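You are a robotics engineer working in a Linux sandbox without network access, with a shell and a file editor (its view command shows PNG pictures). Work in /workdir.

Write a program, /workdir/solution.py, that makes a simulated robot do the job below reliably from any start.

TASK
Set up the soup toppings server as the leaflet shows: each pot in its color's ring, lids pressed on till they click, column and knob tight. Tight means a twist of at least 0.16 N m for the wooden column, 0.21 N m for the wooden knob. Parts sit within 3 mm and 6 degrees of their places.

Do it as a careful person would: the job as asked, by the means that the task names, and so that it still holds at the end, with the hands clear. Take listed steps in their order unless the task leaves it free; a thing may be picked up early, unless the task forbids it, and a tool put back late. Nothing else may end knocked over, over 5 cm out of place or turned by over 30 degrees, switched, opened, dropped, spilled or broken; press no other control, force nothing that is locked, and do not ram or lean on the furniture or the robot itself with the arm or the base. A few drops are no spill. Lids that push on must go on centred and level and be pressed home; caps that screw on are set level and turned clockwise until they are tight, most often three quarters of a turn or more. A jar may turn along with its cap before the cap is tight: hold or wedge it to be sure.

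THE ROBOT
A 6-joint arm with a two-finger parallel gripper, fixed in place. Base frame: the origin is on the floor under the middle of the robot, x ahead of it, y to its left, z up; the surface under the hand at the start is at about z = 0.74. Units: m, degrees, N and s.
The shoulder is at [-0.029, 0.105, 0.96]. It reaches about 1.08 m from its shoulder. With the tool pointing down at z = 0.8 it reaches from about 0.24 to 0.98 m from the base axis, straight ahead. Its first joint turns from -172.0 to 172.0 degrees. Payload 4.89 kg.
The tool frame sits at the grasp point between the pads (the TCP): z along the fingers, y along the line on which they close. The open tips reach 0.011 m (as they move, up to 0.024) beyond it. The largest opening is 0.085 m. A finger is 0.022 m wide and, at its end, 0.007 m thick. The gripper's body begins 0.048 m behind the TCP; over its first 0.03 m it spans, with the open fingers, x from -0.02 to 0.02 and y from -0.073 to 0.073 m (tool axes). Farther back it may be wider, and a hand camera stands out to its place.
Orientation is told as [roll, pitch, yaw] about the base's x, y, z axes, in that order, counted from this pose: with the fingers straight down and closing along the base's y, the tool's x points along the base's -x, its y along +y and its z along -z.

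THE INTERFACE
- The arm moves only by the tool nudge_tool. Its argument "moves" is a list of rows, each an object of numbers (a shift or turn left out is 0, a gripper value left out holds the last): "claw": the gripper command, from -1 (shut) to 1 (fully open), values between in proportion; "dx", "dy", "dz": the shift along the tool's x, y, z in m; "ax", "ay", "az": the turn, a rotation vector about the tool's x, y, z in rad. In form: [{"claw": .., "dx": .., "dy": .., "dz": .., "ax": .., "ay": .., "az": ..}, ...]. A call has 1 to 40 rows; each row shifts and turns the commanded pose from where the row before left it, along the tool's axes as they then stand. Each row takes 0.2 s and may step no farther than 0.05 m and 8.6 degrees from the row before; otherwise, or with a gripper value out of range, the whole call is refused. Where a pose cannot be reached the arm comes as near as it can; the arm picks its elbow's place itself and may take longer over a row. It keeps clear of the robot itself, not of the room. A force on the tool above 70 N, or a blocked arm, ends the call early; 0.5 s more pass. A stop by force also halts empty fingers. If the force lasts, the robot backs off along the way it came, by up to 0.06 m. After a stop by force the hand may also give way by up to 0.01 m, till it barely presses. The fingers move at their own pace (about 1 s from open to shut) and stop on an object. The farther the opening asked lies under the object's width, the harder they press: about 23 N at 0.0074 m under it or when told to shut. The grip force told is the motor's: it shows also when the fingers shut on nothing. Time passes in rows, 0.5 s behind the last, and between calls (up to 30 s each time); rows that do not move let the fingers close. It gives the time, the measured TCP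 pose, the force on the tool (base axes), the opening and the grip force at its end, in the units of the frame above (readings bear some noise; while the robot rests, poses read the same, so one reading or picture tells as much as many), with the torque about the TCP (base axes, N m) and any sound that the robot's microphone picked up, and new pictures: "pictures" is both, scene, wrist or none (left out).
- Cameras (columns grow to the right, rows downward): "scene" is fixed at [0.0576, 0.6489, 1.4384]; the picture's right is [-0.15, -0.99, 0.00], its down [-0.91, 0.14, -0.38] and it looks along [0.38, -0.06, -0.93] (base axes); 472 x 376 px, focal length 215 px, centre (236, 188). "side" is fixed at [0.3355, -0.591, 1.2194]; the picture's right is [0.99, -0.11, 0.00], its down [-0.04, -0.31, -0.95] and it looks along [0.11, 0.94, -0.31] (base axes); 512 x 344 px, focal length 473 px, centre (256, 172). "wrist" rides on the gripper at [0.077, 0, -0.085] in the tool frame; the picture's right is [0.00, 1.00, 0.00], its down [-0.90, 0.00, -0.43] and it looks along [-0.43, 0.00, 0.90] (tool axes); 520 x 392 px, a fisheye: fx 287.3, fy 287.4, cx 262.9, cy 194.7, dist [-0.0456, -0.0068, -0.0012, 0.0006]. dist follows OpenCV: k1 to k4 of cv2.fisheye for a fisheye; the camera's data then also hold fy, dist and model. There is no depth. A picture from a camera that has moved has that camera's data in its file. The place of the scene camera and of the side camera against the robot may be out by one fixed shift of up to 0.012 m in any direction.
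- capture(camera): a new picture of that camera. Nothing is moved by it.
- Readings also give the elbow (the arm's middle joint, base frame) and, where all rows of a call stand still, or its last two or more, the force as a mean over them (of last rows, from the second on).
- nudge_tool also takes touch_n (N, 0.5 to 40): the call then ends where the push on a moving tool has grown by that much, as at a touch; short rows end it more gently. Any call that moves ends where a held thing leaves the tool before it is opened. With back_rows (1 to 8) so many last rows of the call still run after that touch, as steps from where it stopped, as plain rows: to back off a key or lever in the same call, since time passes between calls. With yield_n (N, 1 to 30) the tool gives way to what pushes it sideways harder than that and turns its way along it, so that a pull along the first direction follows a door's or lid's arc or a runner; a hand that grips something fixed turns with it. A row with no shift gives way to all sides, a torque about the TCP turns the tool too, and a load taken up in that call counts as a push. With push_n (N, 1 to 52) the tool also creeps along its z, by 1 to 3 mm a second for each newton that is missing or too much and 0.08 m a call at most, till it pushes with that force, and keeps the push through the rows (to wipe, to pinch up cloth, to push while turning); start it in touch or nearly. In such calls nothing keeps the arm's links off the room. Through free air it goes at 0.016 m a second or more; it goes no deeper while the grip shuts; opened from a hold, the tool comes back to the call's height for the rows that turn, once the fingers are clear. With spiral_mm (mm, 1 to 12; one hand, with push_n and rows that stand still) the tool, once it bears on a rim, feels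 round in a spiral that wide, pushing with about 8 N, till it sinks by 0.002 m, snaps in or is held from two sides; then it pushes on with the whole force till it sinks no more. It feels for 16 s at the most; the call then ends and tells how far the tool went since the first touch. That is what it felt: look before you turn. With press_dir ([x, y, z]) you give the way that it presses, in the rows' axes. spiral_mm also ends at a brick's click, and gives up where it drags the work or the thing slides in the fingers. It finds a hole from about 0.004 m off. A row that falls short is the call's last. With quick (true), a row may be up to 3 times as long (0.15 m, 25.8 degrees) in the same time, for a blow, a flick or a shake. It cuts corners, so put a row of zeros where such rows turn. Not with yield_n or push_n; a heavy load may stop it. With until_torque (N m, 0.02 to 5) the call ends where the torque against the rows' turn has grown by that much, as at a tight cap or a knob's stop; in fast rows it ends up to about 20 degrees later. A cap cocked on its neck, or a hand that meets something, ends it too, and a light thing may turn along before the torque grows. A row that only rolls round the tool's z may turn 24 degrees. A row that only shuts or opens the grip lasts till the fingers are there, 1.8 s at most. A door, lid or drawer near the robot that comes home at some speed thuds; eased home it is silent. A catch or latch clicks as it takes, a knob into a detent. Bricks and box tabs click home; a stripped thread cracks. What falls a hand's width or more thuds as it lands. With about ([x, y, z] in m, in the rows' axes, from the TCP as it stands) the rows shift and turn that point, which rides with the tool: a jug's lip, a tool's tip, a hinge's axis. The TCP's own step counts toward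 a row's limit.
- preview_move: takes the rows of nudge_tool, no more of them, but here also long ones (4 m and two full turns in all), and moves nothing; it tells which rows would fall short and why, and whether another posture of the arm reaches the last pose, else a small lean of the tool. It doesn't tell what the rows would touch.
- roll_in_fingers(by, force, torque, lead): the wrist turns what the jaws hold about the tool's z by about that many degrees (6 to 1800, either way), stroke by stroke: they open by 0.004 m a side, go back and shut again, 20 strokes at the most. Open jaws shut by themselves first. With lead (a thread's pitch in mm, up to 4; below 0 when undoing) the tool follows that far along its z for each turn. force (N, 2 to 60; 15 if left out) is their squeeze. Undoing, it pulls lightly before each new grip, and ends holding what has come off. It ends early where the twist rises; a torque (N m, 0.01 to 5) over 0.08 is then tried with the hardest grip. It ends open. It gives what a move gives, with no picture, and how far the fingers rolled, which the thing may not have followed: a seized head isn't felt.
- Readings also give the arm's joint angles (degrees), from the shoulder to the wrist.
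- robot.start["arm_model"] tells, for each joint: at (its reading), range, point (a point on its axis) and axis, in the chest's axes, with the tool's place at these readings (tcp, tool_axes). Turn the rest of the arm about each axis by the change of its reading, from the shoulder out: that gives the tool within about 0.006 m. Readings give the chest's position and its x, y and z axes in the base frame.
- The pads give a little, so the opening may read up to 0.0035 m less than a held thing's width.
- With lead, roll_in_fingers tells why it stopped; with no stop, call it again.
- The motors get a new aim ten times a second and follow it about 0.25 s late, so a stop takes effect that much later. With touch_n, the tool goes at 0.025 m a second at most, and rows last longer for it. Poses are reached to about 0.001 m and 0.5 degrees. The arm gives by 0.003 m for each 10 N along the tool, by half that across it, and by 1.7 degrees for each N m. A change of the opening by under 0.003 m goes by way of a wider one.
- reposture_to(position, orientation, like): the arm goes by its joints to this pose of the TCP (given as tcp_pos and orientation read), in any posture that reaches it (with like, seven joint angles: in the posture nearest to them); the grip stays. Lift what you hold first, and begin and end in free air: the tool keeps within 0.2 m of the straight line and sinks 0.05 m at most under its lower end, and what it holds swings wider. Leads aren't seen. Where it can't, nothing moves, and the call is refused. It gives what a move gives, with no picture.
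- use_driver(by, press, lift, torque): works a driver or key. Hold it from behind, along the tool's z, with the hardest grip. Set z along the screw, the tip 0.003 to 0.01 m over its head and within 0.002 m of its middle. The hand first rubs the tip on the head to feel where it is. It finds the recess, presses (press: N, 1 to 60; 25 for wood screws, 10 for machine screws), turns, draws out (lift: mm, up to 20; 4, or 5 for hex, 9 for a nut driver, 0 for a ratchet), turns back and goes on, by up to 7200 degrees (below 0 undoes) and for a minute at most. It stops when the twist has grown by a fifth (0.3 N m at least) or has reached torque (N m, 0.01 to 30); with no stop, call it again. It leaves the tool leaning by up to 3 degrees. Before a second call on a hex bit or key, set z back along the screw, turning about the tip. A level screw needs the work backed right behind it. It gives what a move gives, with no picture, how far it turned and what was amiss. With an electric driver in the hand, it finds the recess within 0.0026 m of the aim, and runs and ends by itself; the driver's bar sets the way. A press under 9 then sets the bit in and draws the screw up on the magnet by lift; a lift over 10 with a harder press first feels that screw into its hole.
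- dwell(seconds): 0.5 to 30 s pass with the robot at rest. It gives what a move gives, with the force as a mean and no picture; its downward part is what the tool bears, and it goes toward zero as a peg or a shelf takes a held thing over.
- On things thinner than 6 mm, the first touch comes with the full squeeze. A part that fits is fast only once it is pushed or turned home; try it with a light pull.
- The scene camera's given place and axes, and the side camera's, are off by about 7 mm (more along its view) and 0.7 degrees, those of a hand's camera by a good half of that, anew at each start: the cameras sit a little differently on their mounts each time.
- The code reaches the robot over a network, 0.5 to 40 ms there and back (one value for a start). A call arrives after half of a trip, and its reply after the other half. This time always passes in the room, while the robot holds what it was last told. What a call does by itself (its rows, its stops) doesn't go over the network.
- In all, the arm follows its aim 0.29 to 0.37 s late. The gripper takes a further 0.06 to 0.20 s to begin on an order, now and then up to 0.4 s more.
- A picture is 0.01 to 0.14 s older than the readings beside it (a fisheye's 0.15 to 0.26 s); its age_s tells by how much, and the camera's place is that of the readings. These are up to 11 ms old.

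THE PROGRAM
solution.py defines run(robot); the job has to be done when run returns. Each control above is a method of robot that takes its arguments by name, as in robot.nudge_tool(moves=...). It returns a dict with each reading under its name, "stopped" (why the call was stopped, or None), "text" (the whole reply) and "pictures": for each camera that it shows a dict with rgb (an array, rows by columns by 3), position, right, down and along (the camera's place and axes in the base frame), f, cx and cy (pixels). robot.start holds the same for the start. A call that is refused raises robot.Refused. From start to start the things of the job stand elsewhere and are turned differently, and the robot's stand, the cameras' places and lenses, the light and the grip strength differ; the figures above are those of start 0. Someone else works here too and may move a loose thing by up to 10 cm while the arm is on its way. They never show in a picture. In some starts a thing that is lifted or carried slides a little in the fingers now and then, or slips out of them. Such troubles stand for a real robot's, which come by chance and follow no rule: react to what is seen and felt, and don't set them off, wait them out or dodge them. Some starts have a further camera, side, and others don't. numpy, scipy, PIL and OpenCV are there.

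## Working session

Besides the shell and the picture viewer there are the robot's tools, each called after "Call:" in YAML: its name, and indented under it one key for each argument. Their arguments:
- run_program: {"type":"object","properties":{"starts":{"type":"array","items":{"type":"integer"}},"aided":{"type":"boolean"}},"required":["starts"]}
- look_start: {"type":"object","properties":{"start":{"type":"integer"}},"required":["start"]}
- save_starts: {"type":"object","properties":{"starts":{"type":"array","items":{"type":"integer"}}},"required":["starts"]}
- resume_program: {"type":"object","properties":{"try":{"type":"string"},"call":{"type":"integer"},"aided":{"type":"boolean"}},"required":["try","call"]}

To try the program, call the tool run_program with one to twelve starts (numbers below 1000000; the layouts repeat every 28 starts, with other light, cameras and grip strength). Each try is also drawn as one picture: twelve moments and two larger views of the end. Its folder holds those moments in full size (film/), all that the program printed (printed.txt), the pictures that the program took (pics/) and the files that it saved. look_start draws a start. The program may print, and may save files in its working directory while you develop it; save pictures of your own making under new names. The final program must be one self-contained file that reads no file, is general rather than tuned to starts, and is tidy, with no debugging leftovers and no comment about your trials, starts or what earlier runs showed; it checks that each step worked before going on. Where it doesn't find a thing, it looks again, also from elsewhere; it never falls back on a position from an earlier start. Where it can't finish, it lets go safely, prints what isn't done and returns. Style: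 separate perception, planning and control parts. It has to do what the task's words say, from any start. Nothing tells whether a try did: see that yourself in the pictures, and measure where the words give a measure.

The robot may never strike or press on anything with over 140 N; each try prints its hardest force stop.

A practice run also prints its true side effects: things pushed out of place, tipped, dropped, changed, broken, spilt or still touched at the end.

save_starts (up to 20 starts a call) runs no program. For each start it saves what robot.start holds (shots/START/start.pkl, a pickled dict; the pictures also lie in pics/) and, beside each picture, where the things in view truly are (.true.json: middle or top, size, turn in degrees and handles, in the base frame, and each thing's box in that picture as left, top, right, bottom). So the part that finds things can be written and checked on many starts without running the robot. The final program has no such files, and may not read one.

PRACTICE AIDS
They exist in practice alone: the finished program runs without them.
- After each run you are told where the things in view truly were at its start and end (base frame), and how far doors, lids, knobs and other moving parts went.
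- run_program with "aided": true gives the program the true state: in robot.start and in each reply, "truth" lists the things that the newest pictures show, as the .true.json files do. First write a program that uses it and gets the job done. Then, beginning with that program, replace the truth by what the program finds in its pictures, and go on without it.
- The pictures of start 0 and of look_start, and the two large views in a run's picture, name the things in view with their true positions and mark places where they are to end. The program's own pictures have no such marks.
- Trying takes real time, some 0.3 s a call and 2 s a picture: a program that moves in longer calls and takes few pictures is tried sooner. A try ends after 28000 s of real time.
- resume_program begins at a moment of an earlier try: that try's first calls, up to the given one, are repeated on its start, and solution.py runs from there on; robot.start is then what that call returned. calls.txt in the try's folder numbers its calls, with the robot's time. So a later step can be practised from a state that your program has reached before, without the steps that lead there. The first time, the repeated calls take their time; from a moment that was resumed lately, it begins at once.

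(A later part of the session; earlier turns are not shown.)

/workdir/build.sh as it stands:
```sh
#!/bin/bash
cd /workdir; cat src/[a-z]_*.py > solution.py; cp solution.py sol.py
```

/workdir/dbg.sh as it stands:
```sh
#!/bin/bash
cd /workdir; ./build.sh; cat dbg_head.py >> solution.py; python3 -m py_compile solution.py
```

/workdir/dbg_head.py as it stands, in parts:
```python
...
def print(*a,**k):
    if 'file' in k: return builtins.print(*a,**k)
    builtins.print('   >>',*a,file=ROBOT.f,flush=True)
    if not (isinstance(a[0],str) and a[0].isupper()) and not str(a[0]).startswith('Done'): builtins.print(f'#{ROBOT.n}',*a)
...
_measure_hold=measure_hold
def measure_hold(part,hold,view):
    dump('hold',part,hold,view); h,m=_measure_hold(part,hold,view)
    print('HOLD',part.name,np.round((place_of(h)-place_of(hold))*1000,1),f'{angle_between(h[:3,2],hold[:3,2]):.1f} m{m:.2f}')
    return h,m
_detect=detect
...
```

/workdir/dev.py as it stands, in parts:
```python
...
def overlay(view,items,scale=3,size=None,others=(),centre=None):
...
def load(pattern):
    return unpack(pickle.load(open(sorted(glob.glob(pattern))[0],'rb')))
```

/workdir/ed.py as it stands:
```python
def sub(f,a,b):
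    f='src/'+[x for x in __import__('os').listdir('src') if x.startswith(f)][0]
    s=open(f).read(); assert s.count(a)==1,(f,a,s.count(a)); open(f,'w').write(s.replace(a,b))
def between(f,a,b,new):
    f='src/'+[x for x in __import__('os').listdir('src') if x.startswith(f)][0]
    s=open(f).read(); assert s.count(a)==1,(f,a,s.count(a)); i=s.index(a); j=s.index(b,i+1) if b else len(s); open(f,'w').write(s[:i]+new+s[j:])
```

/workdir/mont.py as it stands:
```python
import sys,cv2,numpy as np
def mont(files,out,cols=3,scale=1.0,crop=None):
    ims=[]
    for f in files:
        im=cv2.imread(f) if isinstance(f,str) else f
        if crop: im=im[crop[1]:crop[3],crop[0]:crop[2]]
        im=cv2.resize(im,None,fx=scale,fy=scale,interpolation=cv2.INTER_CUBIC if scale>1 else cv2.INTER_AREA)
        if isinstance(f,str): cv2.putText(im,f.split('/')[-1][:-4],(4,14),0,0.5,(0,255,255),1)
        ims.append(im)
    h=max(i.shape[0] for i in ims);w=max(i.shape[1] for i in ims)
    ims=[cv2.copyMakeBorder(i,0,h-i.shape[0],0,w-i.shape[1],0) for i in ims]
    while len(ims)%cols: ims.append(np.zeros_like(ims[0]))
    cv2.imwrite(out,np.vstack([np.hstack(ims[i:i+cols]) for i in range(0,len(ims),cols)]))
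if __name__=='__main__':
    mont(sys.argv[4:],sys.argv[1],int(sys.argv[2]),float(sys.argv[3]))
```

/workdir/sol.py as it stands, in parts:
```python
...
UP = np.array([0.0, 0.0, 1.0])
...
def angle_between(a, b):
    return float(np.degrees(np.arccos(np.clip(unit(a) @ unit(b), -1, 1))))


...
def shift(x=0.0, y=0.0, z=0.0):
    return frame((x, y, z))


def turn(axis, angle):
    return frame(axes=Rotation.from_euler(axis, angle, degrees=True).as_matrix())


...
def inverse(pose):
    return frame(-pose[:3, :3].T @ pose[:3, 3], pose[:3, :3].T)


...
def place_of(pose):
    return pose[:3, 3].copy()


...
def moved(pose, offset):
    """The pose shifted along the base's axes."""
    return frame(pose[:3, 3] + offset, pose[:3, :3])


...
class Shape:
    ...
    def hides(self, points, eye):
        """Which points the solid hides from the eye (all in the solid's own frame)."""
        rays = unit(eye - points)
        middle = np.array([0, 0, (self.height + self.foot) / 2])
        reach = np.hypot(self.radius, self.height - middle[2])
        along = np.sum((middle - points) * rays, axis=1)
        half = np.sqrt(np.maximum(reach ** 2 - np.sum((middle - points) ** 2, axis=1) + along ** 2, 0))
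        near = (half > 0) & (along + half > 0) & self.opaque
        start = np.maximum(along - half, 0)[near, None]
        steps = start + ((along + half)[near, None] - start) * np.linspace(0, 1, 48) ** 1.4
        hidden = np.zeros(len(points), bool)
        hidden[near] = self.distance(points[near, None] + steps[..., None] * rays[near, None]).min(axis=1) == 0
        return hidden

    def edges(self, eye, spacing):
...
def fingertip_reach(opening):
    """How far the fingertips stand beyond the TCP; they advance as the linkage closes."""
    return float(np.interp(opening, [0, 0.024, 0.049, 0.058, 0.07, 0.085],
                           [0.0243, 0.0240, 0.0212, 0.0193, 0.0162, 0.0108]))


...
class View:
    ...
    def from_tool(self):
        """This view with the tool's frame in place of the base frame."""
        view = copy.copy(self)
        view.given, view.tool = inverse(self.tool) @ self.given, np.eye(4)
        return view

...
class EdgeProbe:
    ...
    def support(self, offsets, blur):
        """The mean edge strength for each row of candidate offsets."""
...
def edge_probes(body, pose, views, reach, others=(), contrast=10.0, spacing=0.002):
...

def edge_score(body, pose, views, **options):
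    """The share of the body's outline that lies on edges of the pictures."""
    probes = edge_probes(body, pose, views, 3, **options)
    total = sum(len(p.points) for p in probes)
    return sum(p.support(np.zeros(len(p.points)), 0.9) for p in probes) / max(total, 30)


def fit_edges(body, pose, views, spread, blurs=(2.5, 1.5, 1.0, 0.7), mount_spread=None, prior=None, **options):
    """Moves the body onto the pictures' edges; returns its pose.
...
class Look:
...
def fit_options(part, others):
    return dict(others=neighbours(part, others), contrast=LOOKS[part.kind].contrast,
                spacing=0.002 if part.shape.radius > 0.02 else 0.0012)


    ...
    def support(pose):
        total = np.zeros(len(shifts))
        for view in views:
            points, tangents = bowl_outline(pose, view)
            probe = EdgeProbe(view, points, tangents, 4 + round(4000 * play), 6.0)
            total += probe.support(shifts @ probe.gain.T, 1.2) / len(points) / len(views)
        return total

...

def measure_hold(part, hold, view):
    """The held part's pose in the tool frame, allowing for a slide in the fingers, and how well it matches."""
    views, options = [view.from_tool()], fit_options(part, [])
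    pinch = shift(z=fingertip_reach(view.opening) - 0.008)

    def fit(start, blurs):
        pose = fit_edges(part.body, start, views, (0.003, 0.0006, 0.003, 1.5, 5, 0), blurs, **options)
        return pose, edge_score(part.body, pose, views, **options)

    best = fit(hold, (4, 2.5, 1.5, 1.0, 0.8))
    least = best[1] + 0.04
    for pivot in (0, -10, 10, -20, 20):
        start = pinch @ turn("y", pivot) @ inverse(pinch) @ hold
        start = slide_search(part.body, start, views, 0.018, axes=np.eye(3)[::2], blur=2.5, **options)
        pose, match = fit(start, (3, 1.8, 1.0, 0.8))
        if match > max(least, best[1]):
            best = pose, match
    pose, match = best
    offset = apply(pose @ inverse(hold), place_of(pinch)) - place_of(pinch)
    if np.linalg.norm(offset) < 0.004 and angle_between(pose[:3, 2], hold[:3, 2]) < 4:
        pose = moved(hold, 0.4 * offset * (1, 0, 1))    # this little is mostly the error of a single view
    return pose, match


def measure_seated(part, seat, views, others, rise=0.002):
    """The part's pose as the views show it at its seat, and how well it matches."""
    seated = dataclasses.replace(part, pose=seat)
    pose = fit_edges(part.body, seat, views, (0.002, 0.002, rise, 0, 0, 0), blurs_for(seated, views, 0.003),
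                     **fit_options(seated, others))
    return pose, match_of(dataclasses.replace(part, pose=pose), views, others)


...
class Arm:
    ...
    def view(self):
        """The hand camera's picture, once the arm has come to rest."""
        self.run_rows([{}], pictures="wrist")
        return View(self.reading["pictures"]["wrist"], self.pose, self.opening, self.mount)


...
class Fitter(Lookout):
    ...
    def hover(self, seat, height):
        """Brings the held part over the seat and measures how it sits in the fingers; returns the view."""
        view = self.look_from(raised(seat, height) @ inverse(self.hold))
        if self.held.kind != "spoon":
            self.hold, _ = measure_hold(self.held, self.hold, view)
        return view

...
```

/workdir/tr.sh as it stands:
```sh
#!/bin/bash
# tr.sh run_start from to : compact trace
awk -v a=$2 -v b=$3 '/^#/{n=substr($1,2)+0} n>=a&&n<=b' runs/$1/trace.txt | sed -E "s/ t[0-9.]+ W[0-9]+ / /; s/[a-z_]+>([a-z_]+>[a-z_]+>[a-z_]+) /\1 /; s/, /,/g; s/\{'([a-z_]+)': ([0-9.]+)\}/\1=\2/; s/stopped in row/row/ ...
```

View /workdir/v/a.png

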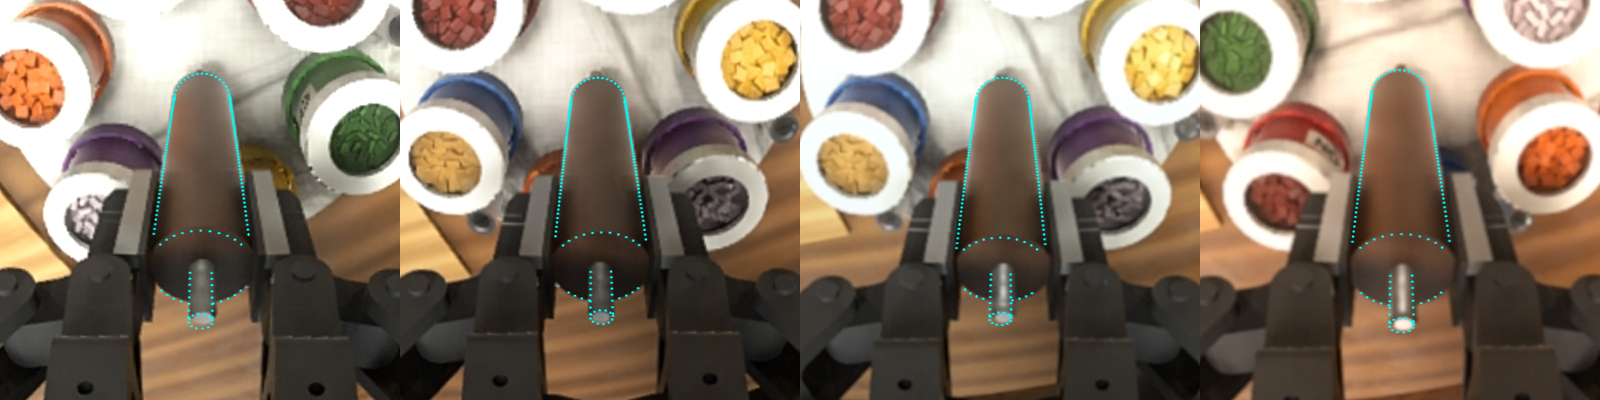

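```bash
cd /workdir && python3 - <<'E'
from ed import *
between('e_','def measure_hold','def measure_seated','''def measure_hold(part, hold, view):
    """The held part's pose in the tool frame; it may have slid down between the pads, or swung round them."""
    views, options = [view.from_tool()], fit_options(part, [])
    down = -view.tool[2, :3] * (1, 0, 1)
    pinch = shift(z=fingertip_reach(view.opening) - 0.008)

    def fit(start, swing_spread):
        spread = (0.0007, 0.0004, 0.0007, 0.5, swing_spread, 0)
        pose = fit_edges(part.body, start, views, spread, (3, 1.8, 1.0, 0.8), **options)
        return pose, edge_score(part.body, pose, views, **options)

    unmoved, match = fit(hold, 0.5)
    starts = [moved(pinch @ turn("y", pivot) @ inverse(pinch) @ hold, slid * down)
              for pivot in (0, -6, 6, -12, 12, -20, 20) for slid in np.arange(0, 0.025, 0.002)]
    starts.sort(key=lambda pose: -edge_score(part.body, pose, views, blur=2.5, **options))
    pose, other_match = max((fit(start, 2.0) for start in starts[:6]), key=lambda item: item[1])
    print("HOLDS", round(match, 2), round(other_match, 2), np.round(place_of(unmoved) - place_of(hold), 4) * 1000, np.round(place_of(pose) - place_of(hold), 4) * 1000, round(angle_between(pose[:3, 2], hold[:3, 2]), 1))
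    if other_match > match + 0.08:
        return pose
    return moved(hold, 0.5 * (place_of(unmoved) - place_of(hold)) * (1, 0, 0))


''')
sub('d_','def edge_score(body, pose, views, **options):','def edge_score(body, pose, views, blur=0.9, **options):')
sub('d_','probes = edge_probes(body, pose, views, 3, **options)','probes = edge_probes(body, pose, views, np.ceil(2 * blur + 1), **options)')
sub('d_','p.support(np.zeros(len(p.points)), 0.9)','p.support(np.zeros(len(p.points)), blur)')
sub('m_','self.hold, _ = measure_hold(','self.hold = measure_hold(')
s=open('dbg_head.py').read()
s=s.replace("h,m=_measure_hold(part,hold,view)","h=_measure_hold(part,hold,view)").replace(":.1f} m{m:.2f}')\n    return h,m",":.1f}')\n    return h")
open('dbg_head.py','w').write(s)
E
./build.sh; cat > t_hold.py <<'E'
from dev import *
import sol,builtins,time
R={}
def pr(*a): global last; last=a
sol.print=pr
t0=time.time();n=0
for f in sorted(glob.glob('runs/01[457]_start*/d*_hold.pkl')):
    part,hold,v=load(f)
    if part.kind=='spoon': continue
    h=measure_hold(part,hold,v); n+=1
    R.setdefault(part.kind,[]).append([last[1],last[2]-last[1],*last[3]])
    if last[2]-last[1]>0.05 or last[1]<0.36: print(f[5:23],part.kind,*last[1:])
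for k,r in R.items(): print(k,len(r),np.median(r,0).round(2),np.std(r,0).round(2))
print((time.time()-t0)/n)
E
python3 - < t_hold.py
```

```text
014_start3/d0126_h pot 0.17 0.5 [0.8 0.4 0.7] [-0.7 -0.1 14.5] 1.2
014_start3/d0149_h pot 0.29 0.36 [-1.4  0.1 -0.2] [-12.7  -0.1   1.5] 18.0
014_start3/d0173_h pot 0.29 0.3 [-1.  0. -1.] [-3.6  0.2 -0.9] 4.8
014_start3/d0196_h pot 0.3 0.3 [-0.7  0.2 -1.2] [-0.6  0.2 -1.2] 0.3
014_start3/d0229_h pot 0.29 0.35 [-1.1  0.3 -1.1] [-12.5   0.2  -1.7] 21.8
015_start2/d0222_h dish 0.44 0.7 [-1.5 -0.6  0.7] [-4.2 -0.2  1.8] 1.7
015_start21/d0274_ dish 0.6 0.66 [-0.3  1.   1.2] [-0.8  0.6  2.2] 1.5
015_start21/d0448_ dish 0.62 0.67 [-0.5  1.1  1.2] [-0.9  0.7  2.3] 1.2
017_start14/d0437_ column 0.47 0.56 [-0.8  0.1  0.8] [-2.8 -0.   1.3] 1.8
017_start17/d0277_ lid 0.24 0.43 [-0.9  0.4  1.4] [-0.1  0.3  5.2] 4.1
017_start2/d0431_h column 0.44 0.59 [-1.5  0.3  1.4] [-6.1 -0.   2. ] 2.9
017_start21/d0538_ dish 0.56 0.7 [-1.6 -1.3  1.1] [-2.7 -0.8  1.5] 2.9
017_start22/d0438_ column 0.4 0.47 [-1.5  0.3 -0.6] [-8.7 -0.3  7.8] 4.4
017_start26/d0251_ pot 0.38 0.56 [0.7 0.8 2.3] [3.4 0.2 3.7] 3.7
017_start26/d0338_ pot 0.38 0.51 [-1.  -0.1  1.5] [ 2.8 -0.3  2.6] 3.8
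017_start26/d0656_ dish 0.53 0.6 [0.7 1.3 2. ] [0.7 1.1 3. ] 1.4
pot 93 [ 0.58  0.   -0.1   0.2   0.2 ] [0.1  0.04 0.5  0.25 0.63]
lid 82 [ 0.52  0.01 -0.25  0.2   0.  ] [0.06 0.03 0.38 0.24 0.72]
column 26 [ 0.48  0.   -0.05  0.15 -0.15] [0.07 0.03 0.7  0.37 0.62]
dish 16 [ 0.61  0.03 -0.3   0.85  1.2 ] [0.08 0.06 1.05 0.93 0.42]
knob 6 [ 0.57  0.01 -0.15  0.15  0.4 ] [0.04 0.01 0.28 0.2  0.4 ]
1.1276081517138288
```

```bash
cd /workdir && grep -A14 "HOLD purple" runs/017_start24/trace.txt | grep -v "settle\|force" | cut -c1-150 | head -8;  grep -A24 "HOLD green" runs/017_start26/trace.txt | grep -v "settle\|force" | cut -c1-150 | head -12; python3 - <<'E'
from dev import *
ims=[]
for f in ['014_start3/d0149','014_start3/d0173','017_start26/d0251','017_start26/d0338','017_start21/d0538','017_start17/d0277']+[[f[5:22] for f in glob.glob('runs/017_start24/d*_hold.pkl') if load(f)[0].name=='purple pot'][0]]:
    part,hold,v=load('runs/'+f+'*_hold.pkl'); print(f,np.round(place_of(hold),4),angle_between(hold[:3,2],-UP),v.opening)
    ims.append(overlay(v.from_tool(),[(part.body,hold)],1.4,360))
ims.append(ims[0]*0)
cv2.imwrite('v/a.png',np.vstack([np.hstack(ims[:4]),np.hstack(ims[4:])]))
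E
```

```text
   >> HOLD purple pot [0.3 0.2 5.3] 0.6 m0.58
   >> SERVER [ 0.1 -0.1 -0. ] 0.01 0.69
#103 t231.2 W549 set_in>insert>sink>slide r9 {'touch_n': 3.0} [0.4975, 0.3452, 0.8162] [0.4, 0.2, -74.9] F[-0.1, 0.8, 0.4] T[0.01, 0.02, -0.03] w0.049
#104 t232.4 W550 install>set_in>let_go>set_opening r1  [0.4975, 0.3452, 0.8162] [0.4, 0.2, -74.9] F[-0.06, 0.0, 0.22] T[0.0, -0.02, 0.04] w0.0575   
#105 t234.1 W551 set_in>let_go>withdraw>move r5  [0.4971, 0.3442, 0.8872] [0.4, 0.2, -74.9] F[0.2, 0.3, -0.7] T[-0.01, 0.01, 0.01] w0.0575   
#106 t234.9 W554 set_pots>install>check_seated>view r1  [0.4972, 0.3442, 0.887] [0.4, 0.2, -74.9] F[0.18, 0.05, -0.11] T[-0.02, 0.01, 0.02] w0.0575 PI
   >> SEATED purple pot [-0.1 -0.3  1.1] 0.57
#107 t237.7 W555 look_at>look_from>travel>move r10  [0.4863, 0.3486, 0.8926] [0.1, -14.9, -10.0] F[-0.5, -1.3, 0.5] T[0.01, 0.02, -0.03] w0.0851   
   >> HOLD green pot [0.4 0.  1.2] 0.0 m0.57
   >> SERVER [-0.  -0.2 -0. ] -0.02 0.63
#260 t553.2 W879 set_in>insert>sink>slide r8 {'touch_n': 3.0} [0.4725, 0.528, 0.8258] [0.1, 16.1, -98.0] F[0.2, -0.8, -0.5] T[-0.03, 0.0, -0.01] w0.04
#263 t556.6 W883 set_in>insert>sink>slide r9 {'touch_n': 3.0} [0.4728, 0.5276, 0.8259] [-0.4, 16.1, -98.6] F[-0.9, -0.2, -0.1] T[-0.05, -0.01, -0.02] 
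#268 t561.9 W891 set_in>insert>sink>slide r9 {'touch_n': 3.0} [0.4709, 0.5274, 0.8256] [0.1, 16.0, -98.0] F[1.0, -0.8, 0.1] T[0.0, -0.01, 0.0] w0.049 
--
   >> HOLD green pot [5.3 0.6 1.6] 5.7 m0.49
   >> SERVER [-0.1 -0.   0. ] 0.01 0.65
#341 t636.4 W991 set_in>insert>sink>slide r9 {'touch_n': 3.0} [0.4714, 0.5283, 0.8253] [-0.4, 10.6, -98.0] F[1.3, 0.6, 0.1] T[0.04, -0.05, -0.02] w0.0
#345 t640.9 W999 set_in>insert>sink>slide r9 {'touch_n': 3.0} [0.4727, 0.5287, 0.8241] [-1.0, 10.4, -98.1] F[1.2, 0.9, -1.6] T[0.11, -0.06, -0.01] w0.
#353 t648.8 W1009 set_in>insert>sink>slide r9 {'touch_n': 3.0} [0.4718, 0.5285, 0.8252] [-1.0, 10.2, -98.1] F[0.6, -0.4, 0.5] T[0.04, 0.0, 0.0] w0.049
#361 t657.5 W1020 set_in>insert>sink>slide r9 {'touch_n': 3.0} [0.4718, 0.5286, 0.8169] [-0.4, 10.5, -98.5] F[-0.6, -0.4, -0.2] T[0.03, 0.0, 0.0] w0.0
014_start3/d0149 [0.0002 0.     0.0485] 0.0 0.0512
014_start3/d0173 [0.0003 0.     0.0494] 0.0 0.0516
017_start26/d0251 [-0.0149 -0.      0.0489] 15.999999999999995 0.049
017_start26/d0338 [-0.0146 -0.      0.0501] 15.999999999999995 0.049
017_start21/d0538 [0.0005 0.0235 0.0557] 37.99999999999999 0.004
017_start17/d0277 [0.0048 0.     0.0222] 7.999999999999981 0.0585
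017_start24/d0099 [-0.     0.     0.048] 0.0 0.0495
```

View /workdir/v/a.png

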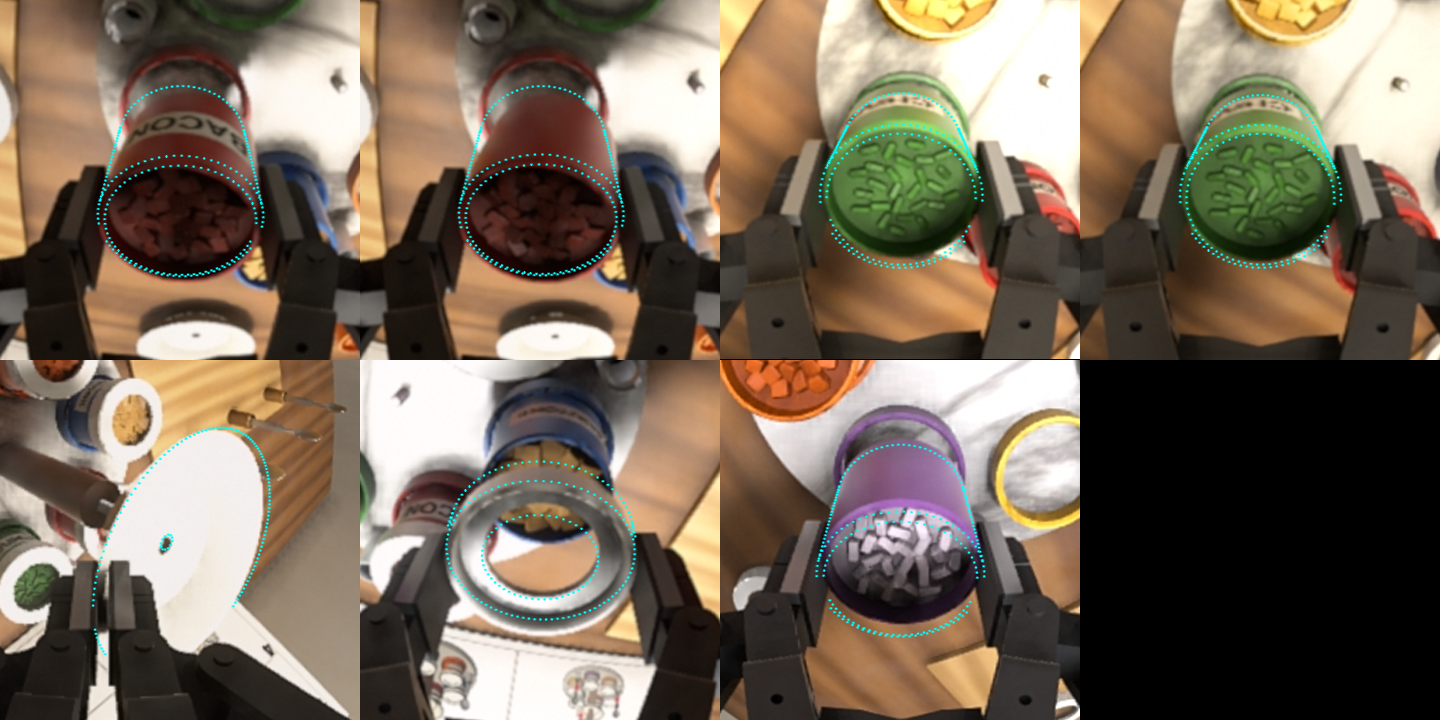

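```bash
cd /workdir && python3 - <<'E'
from ed import *
between('e_','def measure_hold','def measure_seated','''def measure_hold(part, hold, view):
    """The held part's pose in the tool frame; it may have slid down between the pads, or swung round them."""
    views, options = [view.from_tool()], fit_options(part, [])
    down = -view.tool[2, :3] * (1, 0, 1)
    pinch = shift(z=fingertip_reach(view.opening) - 0.008)

    def fit(start, along, swing_spread):
        spread = (0.0003, 0.0003, along, 0.3, swing_spread, 0)
        pose = fit_edges(part.body, start, views, spread, (3, 1.8, 1.0, 0.8), **options)
        return pose, edge_score(part.body, pose, views, **options)

    unmoved, match = fit(hold, 0.0002, 0.3)
    starts = [moved(pinch @ turn("y", pivot) @ inverse(pinch) @ hold, slid * down)
              for pivot in (0, -6, 6, -12, 12, -20, 20) for slid in np.arange(0, 0.025, 0.002)]
    starts.sort(key=lambda pose: -edge_score(part.body, pose, views, blur=2.5, **options))
    pose, other_match = max((fit(start, 0.0005, 1.0) for start in starts[:6]), key=lambda item: item[1])
    print("HOLDS", round(match, 2), round(other_match, 2), np.round(place_of(unmoved) - place_of(hold), 4) * 1000, np.round(place_of(pose) - place_of(hold), 4) * 1000, round(angle_between(pose[:3, 2], hold[:3, 2]), 1))
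    if other_match > match + 0.08:
        return pose
    return moved(hold, 0.5 * (place_of(unmoved) - place_of(hold)) * (1, 0, 0))


''')
E
./build.sh; sed -i "s/01\[457\]/01[57]/; s/last\[1\]<0.36/last[1]<0.3/" t_hold.py; python3 - < t_hold.py
```

```text
015_start2/d0159_h dish 0.5 0.63 [ 0.4 -1.3  0.3] [-0.3  0.   4.9] 0.7
015_start21/d0134_ dish 0.51 0.61 [0.2 1.1 0.2] [-0.3  0.4  3.4] 0.4
015_start21/d0207_ dish 0.59 0.65 [-0.1  0.9  0.2] [-0.4  0.5  2. ] 0.4
015_start21/d0274_ dish 0.48 0.58 [0.1 1.1 0.2] [-0.6  0.3  3.2] 0.9
015_start21/d0346_ dish 0.15 0.37 [0.1 0.4 0.1] [-4.4 -0.6  7.7] 3.5
015_start21/d0416_ dish 0.51 0.61 [-0.2  1.2  0.2] [-0.5  0.8  2.2] 0.3
015_start21/d0448_ dish 0.49 0.59 [-0.   1.1  0.2] [-0.5  0.7  2.1] 0.7
015_start8/d0147_h dish 0.43 0.57 [0.3 0.9 0.2] [-0.   0.4  3.6] 0.5
017_start13/d0449_ dish 0.54 0.66 [-0.2 -0.8  0.1] [-0.3 -0.7  2. ] 0.7
017_start17/d0277_ lid 0.19 0.43 [-0.4  0.3  0. ] [-0.3  0.2  5.3] 4.7
017_start17/d0401_ lid 0.34 0.42 [ 0.6  0.3 -0. ] [0.2 0.4 2.4] 0.4
017_start17/d0436_ lid 0.34 0.44 [ 0.1  0.3 -0.2] [-0.   0.3  2. ] 1.0
017_start17/d0479_ lid 0.36 0.46 [ 0.3  0.1 -0.2] [ 0.2  0.2 -0.4] 1.9
017_start2/d0431_h column 0.34 0.49 [-0.3  0.3  0.2] [-8.3 -0.6  1.9] 4.1
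017_start21/d0381_ lid 0.36 0.42 [-0.5  0.3 -0.1] [-3.2  0.3  1.7] 21.3
017_start21/d0538_ dish 0.26 0.66 [ 0.1 -0.5  0.1] [-4.   0.7  7.1] 3.1
017_start22/d0342_ lid 0.48 0.53 [0.2 0.1 0.1] [-1.3  0.4  2.2] 2.3
017_start22/d0438_ column 0.36 0.46 [-0.6  0.4 -0.2] [-8.7 -0.3  7.8] 4.7
017_start24/d0099_ pot 0.22 0.58 [0.4 0.2 0. ] [0.1 0.2 5.7] 0.6
017_start25/d0188_ pot 0.42 0.57 [0.1 0.2 0. ] [0.6 0.2 0.9] 2.2
017_start25/d0441_ dish 0.63 0.7 [0.3 1.5 0.3] [-0.2  0.9  2.4] 0.5
017_start26/d0251_ pot 0.33 0.56 [0.5 0.1 0.2] [3.4 0.2 3.7] 3.8
017_start26/d0338_ pot 0.32 0.49 [-0.1 -0.1  0.1] [ 3.2 -0.2  2.7] 4.2
017_start26/d0656_ dish 0.28 0.56 [0.4 0.6 0.1] [0.  0.4 5.1] 1.0
pot 81 [0.58 0.   0.   0.2  0.  ] [0.08 0.05 0.29 0.2  0.13]
lid 81 [ 0.5   0.01 -0.2   0.2  -0.1 ] [0.08 0.03 0.36 0.19 0.13]
column 26 [0.48 0.01 0.   0.1  0.  ] [0.08 0.03 0.24 0.3  0.09]
dish 16 [0.48 0.1  0.05 0.75 0.2 ] [0.13 0.1  0.23 0.86 0.08]
knob 6 [0.56 0.01 0.05 0.15 0.1 ] [0.03 0.01 0.24 0.15 0.12]
1.1079932939438593
```

```bash
cd /workdir && ./tr.sh 017_start17 252 276 150 | grep -v "settle\|look_at"; echo; ./tr.sh 017_start2 276 300 150 | grep -v "settle\|look_at" | head -16; echo; ./tr.sh 017_start23 462 549 160 | grep -v "settle\|look_at\|force\|sweep" | cut -c1-160 | head -50
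```

```text
#254 take>grasp>set_opening [0.62,0.1782,0.7662] [-1.0,12.6,-49.7] F[0.07,-0.08,0.25] T[0.0,0.0,0.0] w0.0576 
#255 take>lift [0.6197,0.1782,0.8021] [-1.0,12.6,-49.7] F[0.3,0.3,0.5] T[0.0,-0.03,-0.01] w0.0576 
#256 look_from>travel [0.6197,0.1781,0.8543] [-1.0,12.6,-49.6] F[0.2,-0.2,-0.8] T[-0.01,0.0,-0.04] w0.0576 
#257 look_from>travel [0.4948,0.355,0.8562] [3.2,6.2,-18.4] F[0.4,0.6,0.0] T[-0.01,-0.03,-0.02] w0.0001 row 9: the held thing left the tool 
 >> The lid slipped out of the fingers; looking for it.
#258 look_from>travel [0.4791,0.3536,0.959] [0.2,0.3,-6.0] F[-0.7,-0.2,0.0] T[0.01,-0.02,-0.02] w0.0849 
#260 look_from>travel [0.4861,0.3504,1.0] [0.0,5.1,39.4] F[0.0,0.4,-0.4] T[-0.03,0.0,0.01] w0.0849 
#262 look_from>travel [0.493,0.3362,0.9604] [-0.3,0.3,84.5] F[0.2,0.2,-0.2] T[0.01,-0.01,0.0] w0.0849 
#264 look_from>travel [0.4444,0.3137,0.9311] [0.4,-15.1,39.0] F[0.3,1.2,0.4] T[0.01,0.0,-0.01] w0.0849 
 >> DETECT lid 1 ['[0.598 0.345 0.741] t0 m0.51']
 >> GRIP lid cost 2.7 pitch 0 open 0.073 turn 80
#266 look_from>travel [0.5975,0.4143,0.8711] [-0.3,-0.2,-0.2] F[0.4,-1.2,-0.1] T[0.01,0.0,-0.04] w0.0731 
#267 inspect>look_from>view [0.5973,0.4142,0.8711] [-0.3,-0.3,-0.2] F[-0.11,-0.13,-0.08] T[0.01,-0.02,-0.01] w0.0731 PIC 
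#268 look_from>travel [0.5986,0.3466,0.8307] [0.0,0.2,-0.1] F[0.3,0.1,-0.5] T[-0.02,0.01,-0.01] w0.0731 
#269 inspect>look_from>view [0.5985,0.3466,0.8306] [0.0,0.2,-0.1] F[0.03,0.24,-0.03] T[0.0,0.0,0.03] w0.0731 PIC 
 >> EXAMINE lid [0.5978 0.3454 0.7406] [-2. -2. 4.8] t7 m0.41
 >> GRIP lid cost 3.5 pitch 8 open 0.073 turn 60
#270 grasp>travel [0.598,0.3449,0.837] [0.7,-0.9,50.3] F[0.2,-0.6,-0.2] T[-0.02,0.02,0.06] w0.0731 
#271 take>grasp touch_n=3 [0.5983,0.346,0.7715] [0.7,-0.9,50.2] F[0.1,0.4,0.5] T[0.02,0.0,0.01] w0.0731 
#273 take>grasp>set_opening [0.599,0.3466,0.7677] [0.1,-0.9,49.7] F[-0.2,-0.35,1.68] T[-0.03,-0.01,0.0] w0.0585 
#274 take>lift [0.5986,0.3459,0.8018] [0.2,-1.0,49.7] F[-0.3,-0.1,0.3] T[0.01,-0.03,0.0] w0.0585 
#275 look_from>travel [0.5982,0.3459,0.858] [0.2,-0.9,49.7] F[-0.4,0.0,-1.0] T[0.01,0.0,-0.04] w0.0585 
#276 look_from>travel [0.3268,0.5957,0.8576] [0.0,-7.9,65.7] F[-0.5,-1.0,0.4] T[-0.01,-0.01,0.0] w0.0585 

#278 take>grasp>set_opening [0.8418,0.1095,0.7611] [0.2,-0.1,-49.9] F[-0.05,0.1,0.23] T[0.02,0.0,-0.01] w0.0582 
#279 take>lift [0.8421,0.1096,0.7966] [0.2,-0.1,-49.9] F[0.0,-0.1,-0.4] T[-0.02,0.0,0.02] w0.0582 
#280 look_from>travel [0.7288,0.1538,0.8573] [0.7,-0.4,-45.4] F[-0.8,0.1,1.4] T[-0.05,-0.04,-0.01] w0.0 row 8: the held thing left the tool 
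 >> The lid slipped out of the fingers; looking for it.
#281 look_from>travel [0.7135,0.1626,0.9586] [0.0,0.3,-32.4] F[-0.4,-0.5,-0.1] T[0.01,0.04,-0.01] w0.0842 
#283 look_from>travel [0.7204,0.1519,0.9994] [-0.1,4.8,13.2] F[0.0,1.0,0.1] T[0.03,0.0,-0.04] w0.0853 
#285 look_from>travel [0.7186,0.1366,0.9604] [-0.1,-0.1,57.8] F[-0.4,0.6,0.3] T[0.01,0.0,-0.02] w0.0853 
#287 look_from>travel [0.6659,0.1393,0.9315] [-0.2,-14.8,13.0] F[-0.2,0.0,-0.3] T[0.04,0.0,-0.03] w0.0853 
 >> DETECT lid 1 ['[0.842 0.109 0.741] t0 m0.79']
 >> GRIP lid cost 2.6 pitch 0 open 0.073 turn 170
#289 look_from>travel [0.8417,0.1798,0.8711] [-0.1,-0.2,0.2] F[-0.3,0.5,-0.1] T[-0.03,0.0,-0.02] w0.0733 
#290 inspect>look_from>view [0.8417,0.1797,0.8713] [-0.1,-0.3,0.2] F[0.26,0.21,-0.22] T[-0.02,-0.02,0.0] w0.0733 PIC 
#291 look_from>travel [0.8423,0.1087,0.8305] [0.2,0.4,-0.3] F[-0.4,-0.6,0.0] T[0.02,0.02,-0.01] w0.0733 
#292 inspect>look_from>view [0.8422,0.1089,0.8305] [0.1,0.4,-0.3] F[-0.2,0.1,-0.01] T[-0.01,0.0,0.0] w0.0733 PIC 
 >> EXAMINE lid [0.8421 0.1086 0.7407] [ 0.1 0.1 -0.7] t0 m0.74
 >> GRIP lid cost 2.6 pitch 0 open 0.073 turn 170

#463 set_in>insert>slide [0.3281,0.4511,0.8645] [-0.8,2.8,-153.6] F[-2.8,8.4,-2.7] T[0.01,-0.08,0.03] w0.0239 
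#464 insert>sink>slide touch_n=3.0 [0.3281,0.4512,0.8645] [-0.8,2.8,-153.6] F[-1.0,3.2,0.9] T[-0.01,-0.1,-0.04] w0.0239 row 3: touch 
#466 set_in>insert>slide [0.3281,0.4511,0.8645] [-0.7,2.8,-153.6] F[-1.9,4.1,-2.3] T[0.01,-0.1,0.02] w0.0239 
#467 insert>sink>slide touch_n=3.0 [0.328,0.4511,0.8645] [-0.7,2.8,-153.7] F[1.4,3.2,1.2] T[-0.09,-0.07,0.01] w0.0239 row 3: touch 
#469 set_in>insert>slide [0.328,0.4511,0.8645] [-0.8,2.8,-153.7] F[1.0,4.0,-1.6] T[-0.05,-0.1,-0.03] w0.0239 
#470 insert>sink>slide touch_n=3.0 [0.3281,0.4511,0.8645] [-0.7,2.8,-153.7] F[-0.1,1.3,1.3] T[-0.09,-0.09,0.01] w0.0239 row 3: touch 
#472 set_in>insert>slide [0.3281,0.4511,0.8645] [-0.7,2.8,-153.7] F[-0.1,-0.1,-0.3] T[-0.09,-0.08,0.03] w0.0239 
#473 insert>sink>slide touch_n=3.0 [0.3281,0.4511,0.8645] [-0.7,2.8,-153.7] F[0.4,0.7,0.0] T[-0.13,-0.1,0.02] w0.0239 row 3: touch 
#475 set_in>insert>slide [0.3279,0.4512,0.8645] [-0.7,2.8,-153.7] F[3.2,1.0,-0.1] T[-0.11,-0.09,0.03] w0.0239 
#476 insert>sink>slide touch_n=3.0 [0.3281,0.4511,0.8645] [-0.7,2.8,-153.7] F[-0.2,0.4,0.0] T[-0.13,-0.11,0.02] w0.0239 row 3: touch 
#478 set_in>insert>slide [0.3281,0.4511,0.8645] [-0.7,2.8,-153.7] F[0.4,0.3,-0.1] T[-0.11,-0.1,-0.01] w0.0239 
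#479 insert>sink>slide touch_n=3.0 [0.3281,0.4511,0.8645] [-0.7,2.8,-153.7] F[0.3,1.0,-0.4] T[-0.12,-0.07,0.0] w0.0239 row 3: touch 
#480 install>set_in [0.3274,0.4507,0.8829] [-0.8,2.5,-153.7] F[-2.2,-0.2,-16.0] T[-0.09,0.03,-0.03] w0.0239 
#481 look_from>travel [0.3285,0.4521,0.9041] [0.1,3.2,-152.6] F[0.9,-3.6,-6.4] T[-0.07,0.01,-0.01] w0.0052 
 >> The column slipped out of the fingers; looking for it.
#482 look_from>travel [0.3086,0.4469,0.9553] [0.0,0.0,14.4] F[-0.2,0.2,-0.1] T[-0.03,0.02,-0.04] w0.0851 
#484 look_from>travel [0.3244,0.4451,0.9993] [0.3,5.3,59.2] F[0.0,0.0,0.5] T[0.01,0.03,0.01] w0.0851 
#486 look_from>travel [0.3333,0.4347,0.9614] [-0.2,0.0,104.3] F[-0.1,-0.4,0.3] T[0.01,-0.02,0.02] w0.0851 
#488 look_from>travel [0.2949,0.3939,0.9294] [0.1,-15.1,59.1] F[-0.4,0.4,-0.7] T[0.01,0.02,0.01] w0.0851 
 >> DETECT column 1 []
#490 look_from>travel [0.3784,0.3183,0.9608] [0.1,0.2,80.2] F[0.6,-0.7,-0.5] T[-0.03,0.01,0.01] w0.0851 
#492 look_from>travel [0.4946,0.121,0.9613] [0.1,0.0,50.5] F[-0.5,-0.6,-0.5] T[0.05,-0.02,0.0] w0.0851 
#494 look_from>travel [0.7199,0.151,0.957] [0.0,0.1,48.2] F[0.4,-0.1,0.5] T[-0.03,0.03,-0.03] w0.0851 
#496 look_from>travel [0.7746,0.3693,0.9608] [0.3,-0.1,61.9] F[-0.4,0.4,0.0] T[-0.01,-0.01,-0.03] w0.0851 
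#498 look_from>travel [0.6351,0.5563,0.9629] [-0.5,0.3,79.1] F[0.8,-0.1,1.0] T[0.01,0.0,-0.01] w0.0851 
#500 look_from>travel [0.2757,0.7711,0.9574] [0.3,0.0,109.2] F[0.3,0.2,0.2] T[0.02,0.01,0.0] w0.0851 
#502 look_from>travel [0.0426,0.797,0.9583] [-0.4,0.0,126.4] F[0.1,0.0,-0.5] T[-0.01,-0.01,0.0] w0.0851 
#504 look_from>travel [-0.1155,0.652,0.9619] [-0.2,-0.1,140.2] F[-0.6,-0.5,-0.3] T[-0.02,-0.01,0.01] w0.0851 
#506 look_from>travel [-0.0441,0.44,0.9619] [0.3,0.0,138.2] F[0.1,0.0,0.4] T[-0.03,0.03,-0.01] w0.0851 
#508 look_from>travel [0.1914,0.4286,0.9599] [0.0,0.0,108.0] F[0.2,-0.5,0.0] T[-0.03,-0.01,0.0] w0.0851 
 >> DETECT column 1 []
#510 look_from>travel [0.3745,0.3217,0.9787] [-0.1,0.0,10.0] F[0.4,0.2,0.2] T[0.02,0.0,0.04] w0.0851 
#512 look_from>travel [0.4955,0.1188,0.9797] [0.2,0.0,-20.0] F[-0.5,0.3,-0.6] T[0.02,-0.03,0.0] w0.0851 
#514 look_from>travel [0.7233,0.1553,0.9762] [0.1,0.0,-21.8] F[0.3,0.8,0.0] T[0.0,0.0,0.02] w0.0851 
#516 look_from>travel [0.7721,0.3654,0.9835] [-0.2,-0.1,-8.0] F[-0.6,0.0,0.9] T[-0.01,-0.01,0.01] w0.0851 
#518 look_from>travel [0.6303,0.5559,0.9795] [0.1,0.1,9.4] F[-0.6,0.0,0.1] T[-0.03,0.0,-0.03] w0.0851 
#520 look_from>travel [0.2818,0.7678,0.9823] [0.0,0.1,39.2] F[-0.4,0.7,-0.2] T[-0.02,-0.03,0.02] w0.0851 
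#522 look_from>travel [0.0429,0.7995,0.9803] [0.0,0.1,56.0] F[0.3,-0.1,0.2] T[-0.01,0.0,0.01] w0.0851 
#524 look_from>travel [-0.1187,0.6559,0.9784] [-0.1,0.1,70.3] F[-0.7,0.0,-0.6] T[0.01,0.01,0.04] w0.0851 
#526 look_from>travel [-0.0394,0.4358,0.9775] [0.2,0.1,68.3] F[-0.6,0.4,0.5] T[0.0,0.01,-0.01] w0.0851 
#528 look_from>travel [0.1873,0.4337,0.9842] [0.1,-0.4,38.1] F[-0.2,-0.5,0.7] T[-0.03,0.0,0.04] w0.0851 
 >> DETECT column 1 []
#530 look_from>travel [0.3784,0.3182,0.9289] [0.1,0.0,45.2] F[0.7,0.6,-1.0] T[0.02,-0.01,-0.01] w0.0851 
#532 look_from>travel [0.4922,0.1166,0.9271] [-0.2,0.2,15.1] F[-0.4,0.6,0.4] T[0.02,0.0,0.0] w0.0851 
#534 look_from>travel [0.7226,0.1552,0.9331] [0.2,-0.1,13.2] F[0.6,-0.3,-0.6] T[0.01,-0.01,-0.01] w0.0851 
#536 look_from>travel [0.7717,0.366,0.9301] [0.1,0.1,26.9] F[0.4,0.2,0.7] T[-0.01,0.0,0.01] w0.0851 
#538 look_from>travel [0.6334,0.554,0.9279] [0.1,-0.2,44.5] F[0.5,0.5,-0.1] T[0.01,0.01,0.01] w0.0851 
#540 look_from>travel [0.278,0.7744,0.9299] [-0.1,0.3,74.0] F[-1.1,-1.0,0.1] T[0.02,0.04,0.0] w0.0851 
#542 look_from>travel [0.0435,0.8005,0.9338] [0.0,0.1,91.4] F[0.6,0.2,-0.2] T[-0.03,0.0,-0.01] w0.0851 
#544 look_from>travel [-0.1171,0.6552,0.927] [-0.2,-0.2,105.2] F[-0.9,0.5,-0.2] T[0.02,0.04,-0.02] w0.0851 
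```

```bash
cd /workdir && cat > calls.sh <<'E'
#!/bin/bash
# calls per step
awk '/^#/{n=substr($1,2)} />> (SEATED|TIGHT|BOWL|LABEL|Done)/{printf "%s:%s%s ", n, substr($2,1,2), ($2=="SEATED"?substr($3,1,3):"")}' runs/$1/trace.txt; echo
E
chmod +x calls.sh; ./calls.sh 017_start21; ./calls.sh 017_start26; grep -h ">> BOWL" runs/017_start{13,20,21,25,26}/trace.txt | sed 's/ *>> //' | tr '\n' ';'; echo; n=$(grep -n "EXAMINE spoon" runs/017_start21/trace.txt | tail -1 | cut -d: -f1); tail -n +$n runs/017_start21/trace.txt | grep -v "settle>slide\|>force" | sed -E "s/ t[0-9.]+ W[0-9]+ / /; s/, /,/g; s/\{'([a-z_]+)': ([0-9.]+)\}/\1=\2/; s/stopped in row/row/; s/[a-z_]+>([a-z_]+>[a-z_]+>[a-z_]+) /\1 /" | cut -c1-160 | head -26
```

```text
35:Do 57:SEgre 61:LA 86:SEblu 90:LA 98:SEblu 102:LA 126:SEpur 130:LA 150:SEred 154:LA 162:SEred 166:LA 217:SEyel 221:LA 229:SEyel 233:LA 284:SEora 288:LA 296:SEora 300:LA 300:Do 325:SElid 343:SElid 368:SElid 389:SElid 413:SElid 439:SElid 439:Do 521:TI 524:SEcol 524:Do 557:SEdis 557:Do 773:TI 776:SEkno 776:Do 795:SEspo 799:BO 803:SEspo 807:BO 829:SEspo 833:BO 841:SEspo 845:BO 853:SEspo 855:SEspo 857:SEspo 
55:Do 79:SEred 83:LA 126:SEyel 130:LA 139:SEyel 143:LA 167:SEblu 171:LA 180:SEblu 184:LA 207:SEora 211:LA 235:SEpur 239:LA 382:SEgre 384:SEgre 392:LA 400:SEgre 404:LA 412:SEgre 416:LA 416:Do 440:SElid 461:SElid 481:SElid 501:SElid 521:SElid 546:SElid 546:Do 638:TI 641:SEcol 641:Do 682:SEdis 682:Do 881:TI 997:TI 1000:SEkno 1000:Do 1025:SEspo 1027:SEspo 1031:BO 1035:SEspo 1039:BO 1043:SEspo 1047:BO 1051:SEspo 1055:BO 1059:SEspo 1061:SEspo 1063:SEspo 1085:SEspo 1110:SEspo 1114:BO 1139:SEspo 1143:BO 1143:Do 
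BOWL 6.0 0.36 [0.486  0.3219 0.762 ] -145;BOWL -2.0 0.34 [0.4834 0.3202 0.762 ] -153;BOWL 8.0 0.29 [0.4869 0.4901 0.762 ] -143;BOWL -4.0 0.29 [0.3379 0.4066 0.762 ] -155;BOWL 6.0 0.35 [0.376  0.4217 0.7622] 59;BOWL 22.0 0.3 [0.3757 0.4185 0.7622] 75;BOWL 6.0 0.38 [0.3749 0.4206 0.7622] 59;BOWL -10.0 0.27 [0.3725 0.415  0.7622] 43;BOWL 4.0 0.36 [0.4399 0.2642 0.7622] 57;BOWL 6.0 0.33 [0.4405 0.2646 0.7622] 59;BOWL 0.0 0.35 [0.4403 0.2648 0.7622] 53;BOWL -2.0 0.32 [0.544  0.4011 0.7622] 51;BOWL -8.0 0.33 [0.6508 0.5875 0.7624] -51;BOWL 2.0 0.37 [0.6489 0.5905 0.7624] -41;BOWL 8.0 0.39 [0.488  0.5396 0.7624] -35;BOWL 12.0 0.32 [0.485  0.5419 0.7624] -31;BOWL 8.0 0.31 [0.5349 0.492  0.762 ] -40;BOWL -4.0 0.28 [0.5337 0.4912 0.762 ] -52;BOWL 4.0 0.34 [0.3718 0.453  0.762 ] -44;BOWL -2.0 0.34 [0.3691 0.4548 0.762 ] -50;BOWL -4.0 0.28 [0.48   0.3321 0.762 ] -52;BOWL 8.0 0.36 [0.4712 0.4765 0.762 ] 140;BOWL 10.0 0.33 [0.4721 0.4757 0.762 ] 142;BOWL 10.0 0.35 [0.4713 0.4775 0.762 ] 142;BOWL 20.0 0.35 [0.4762 0.4782 0.762 ] 152;BOWL 2.0 0.24 [0.6352 0.5128 0.762 ] 134;BOWL -2.0 0.3 [0.524  0.6391 0.762 ] 130;
   >> EXAMINE spoon [0.4869 0.5392 0.7667] [ 1.4 -9.5 -2. ] t0 m0.28
   >> GRIP spoon cost 2.7 pitch 16 open 0.032 turn 0
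#862 grasp>travel>move r5  [0.4846,0.5557,0.914] [0.0,15.9,100.4] F[-1.2,0.4,0.1] T[0.07,0.01,0.0] w0.0317   
#863 take>grasp>move r15 touch_n=3 [0.4852,0.5365,0.8501] [0.1,15.9,100.8] F[-0.2,-0.1,0.0] T[0.03,0.01,-0.01] w0.0317   
#864 grasp>settle>move r2 touch_n=4 [0.4876,0.5365,0.846] [-0.3,16.2,100.7] F[0.1,0.3,-1.5] T[-0.01,0.0,0.04] w0.0317   
#865 take>grasp>set_opening r1  [0.4876,0.5365,0.846] [-0.3,16.2,100.7] F[0.0,0.05,0.08] T[0.01,0.0,-0.02] w0.0089   
#866 take>lift>move r4  [0.4879,0.5372,0.8805] [-0.3,16.2,100.7] F[0.3,0.0,0.4] T[0.02,0.01,-0.03] w0.0089   
#867 look_from>travel>move r6  [0.4822,0.5428,0.897] [-0.1,15.9,136.6] F[1.2,0.5,0.0] T[0.0,0.02,-0.04] w0.0089   
#868 hover>look_from>view r1  [0.4822,0.5428,0.897] [-0.1,15.9,136.5] F[-0.03,0.31,-0.18] T[0.0,0.01,-0.03] w0.0089 PIC  
   >> SERVER [-0.5  0.2  0. ] -0.23 0.67
#869 aim_at>settle>move r4 touch_n=5 [0.4824,0.543,0.8739] [-0.1,15.9,137.0] F[-0.1,-0.7,1.5] T[0.02,0.02,0.02] w0.0089   
#871 insert>sink>slide r17 touch_n=3.0 [0.4823,0.543,0.8739] [-0.1,15.9,137.0] F[0.6,0.7,0.0] T[0.04,-0.02,0.05] w0.0089  row 3: touch 
#872 aim_at>settle>move r2 touch_n=5 [0.483,0.5439,0.8749] [0.4,16.0,136.6] F[-0.6,0.6,-0.3] T[0.01,-0.01,0.01] w0.0089   
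#880 insert>sink>slide r18 touch_n=3.0 [0.4841,0.5443,0.874] [0.4,16.0,136.6] F[-0.2,-0.7,1.0] T[0.03,0.01,-0.01] w0.0089  row 3: touch 
#881 aim_at>settle>move r2 touch_n=5 [0.4812,0.5434,0.8751] [-0.1,15.9,137.0] F[0.6,-0.3,0.4] T[0.03,-0.03,-0.01] w0.0089   
#883 insert>sink>slide r18 touch_n=3.0 [0.4809,0.5434,0.874] [-0.1,15.8,137.0] F[0.3,0.1,0.9] T[-0.02,0.02,0.02] w0.0089  row 3: touch 
#884 aim_at>settle>move r2 touch_n=5 [0.4825,0.544,0.8749] [-0.2,16.4,136.5] F[-0.7,0.8,-0.6] T[-0.01,0.03,-0.01] w0.0089   
#892 insert>sink>slide r17 touch_n=3.0 [0.4818,0.5445,0.8741] [-0.3,16.4,136.5] F[0.0,-0.1,-0.3] T[-0.01,-0.02,0.02] w0.0089  row 3: touch 
#893 aim_at>settle>move r2 touch_n=5 [0.4828,0.5427,0.8749] [0.4,16.0,136.6] F[-0.1,0.5,-0.2] T[-0.01,-0.01,0.0] w0.0089   
#896 insert>sink>slide r17 touch_n=3.0 [0.4822,0.543,0.8739] [0.3,16.0,136.6] F[0.5,-0.5,0.5] T[-0.03,0.01,0.01] w0.0089  row 3: touch 
#897 aim_at>settle>move r2 touch_n=5 [0.4821,0.5444,0.8748] [-0.2,15.9,137.0] F[-0.1,-0.3,-1.0] T[0.01,0.03,0.02] w0.0089   
#902 insert>sink>slide r18 touch_n=3.0 [0.482,0.5443,0.874] [-0.1,15.9,137.0] F[-0.2,-0.2,0.3] T[0.01,-0.02,-0.05] w0.0089  row 3: touch 
#903 aim_at>settle>move r2 touch_n=5 [0.4824,0.5415,0.875] [-0.1,15.9,136.5] F[0.0,0.2,-0.1] T[0.02,0.0,0.02] w0.0089   
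#907 insert>sink>slide r18 touch_n=3.0 [0.483,0.5423,0.874] [-0.1,15.9,136.5] F[0.1,-1.0,0.4] T[-0.01,0.01,0.04] w0.0089  row 2: touch 
#908 aim_at>settle>move r2 touch_n=5 [0.4842,0.5444,0.8748] [-0.1,15.9,136.5] F[0.4,0.2,-1.6] T[-0.01,0.0,-0.02] w0.0089   
#910 insert>sink>slide r18 touch_n=3.0 [0.4837,0.5455,0.874] [-0.1,15.9,136.5] F[0.5,-0.8,0.5] T[-0.02,-0.04,-0.03] w0.0089  row 3: touch 
```

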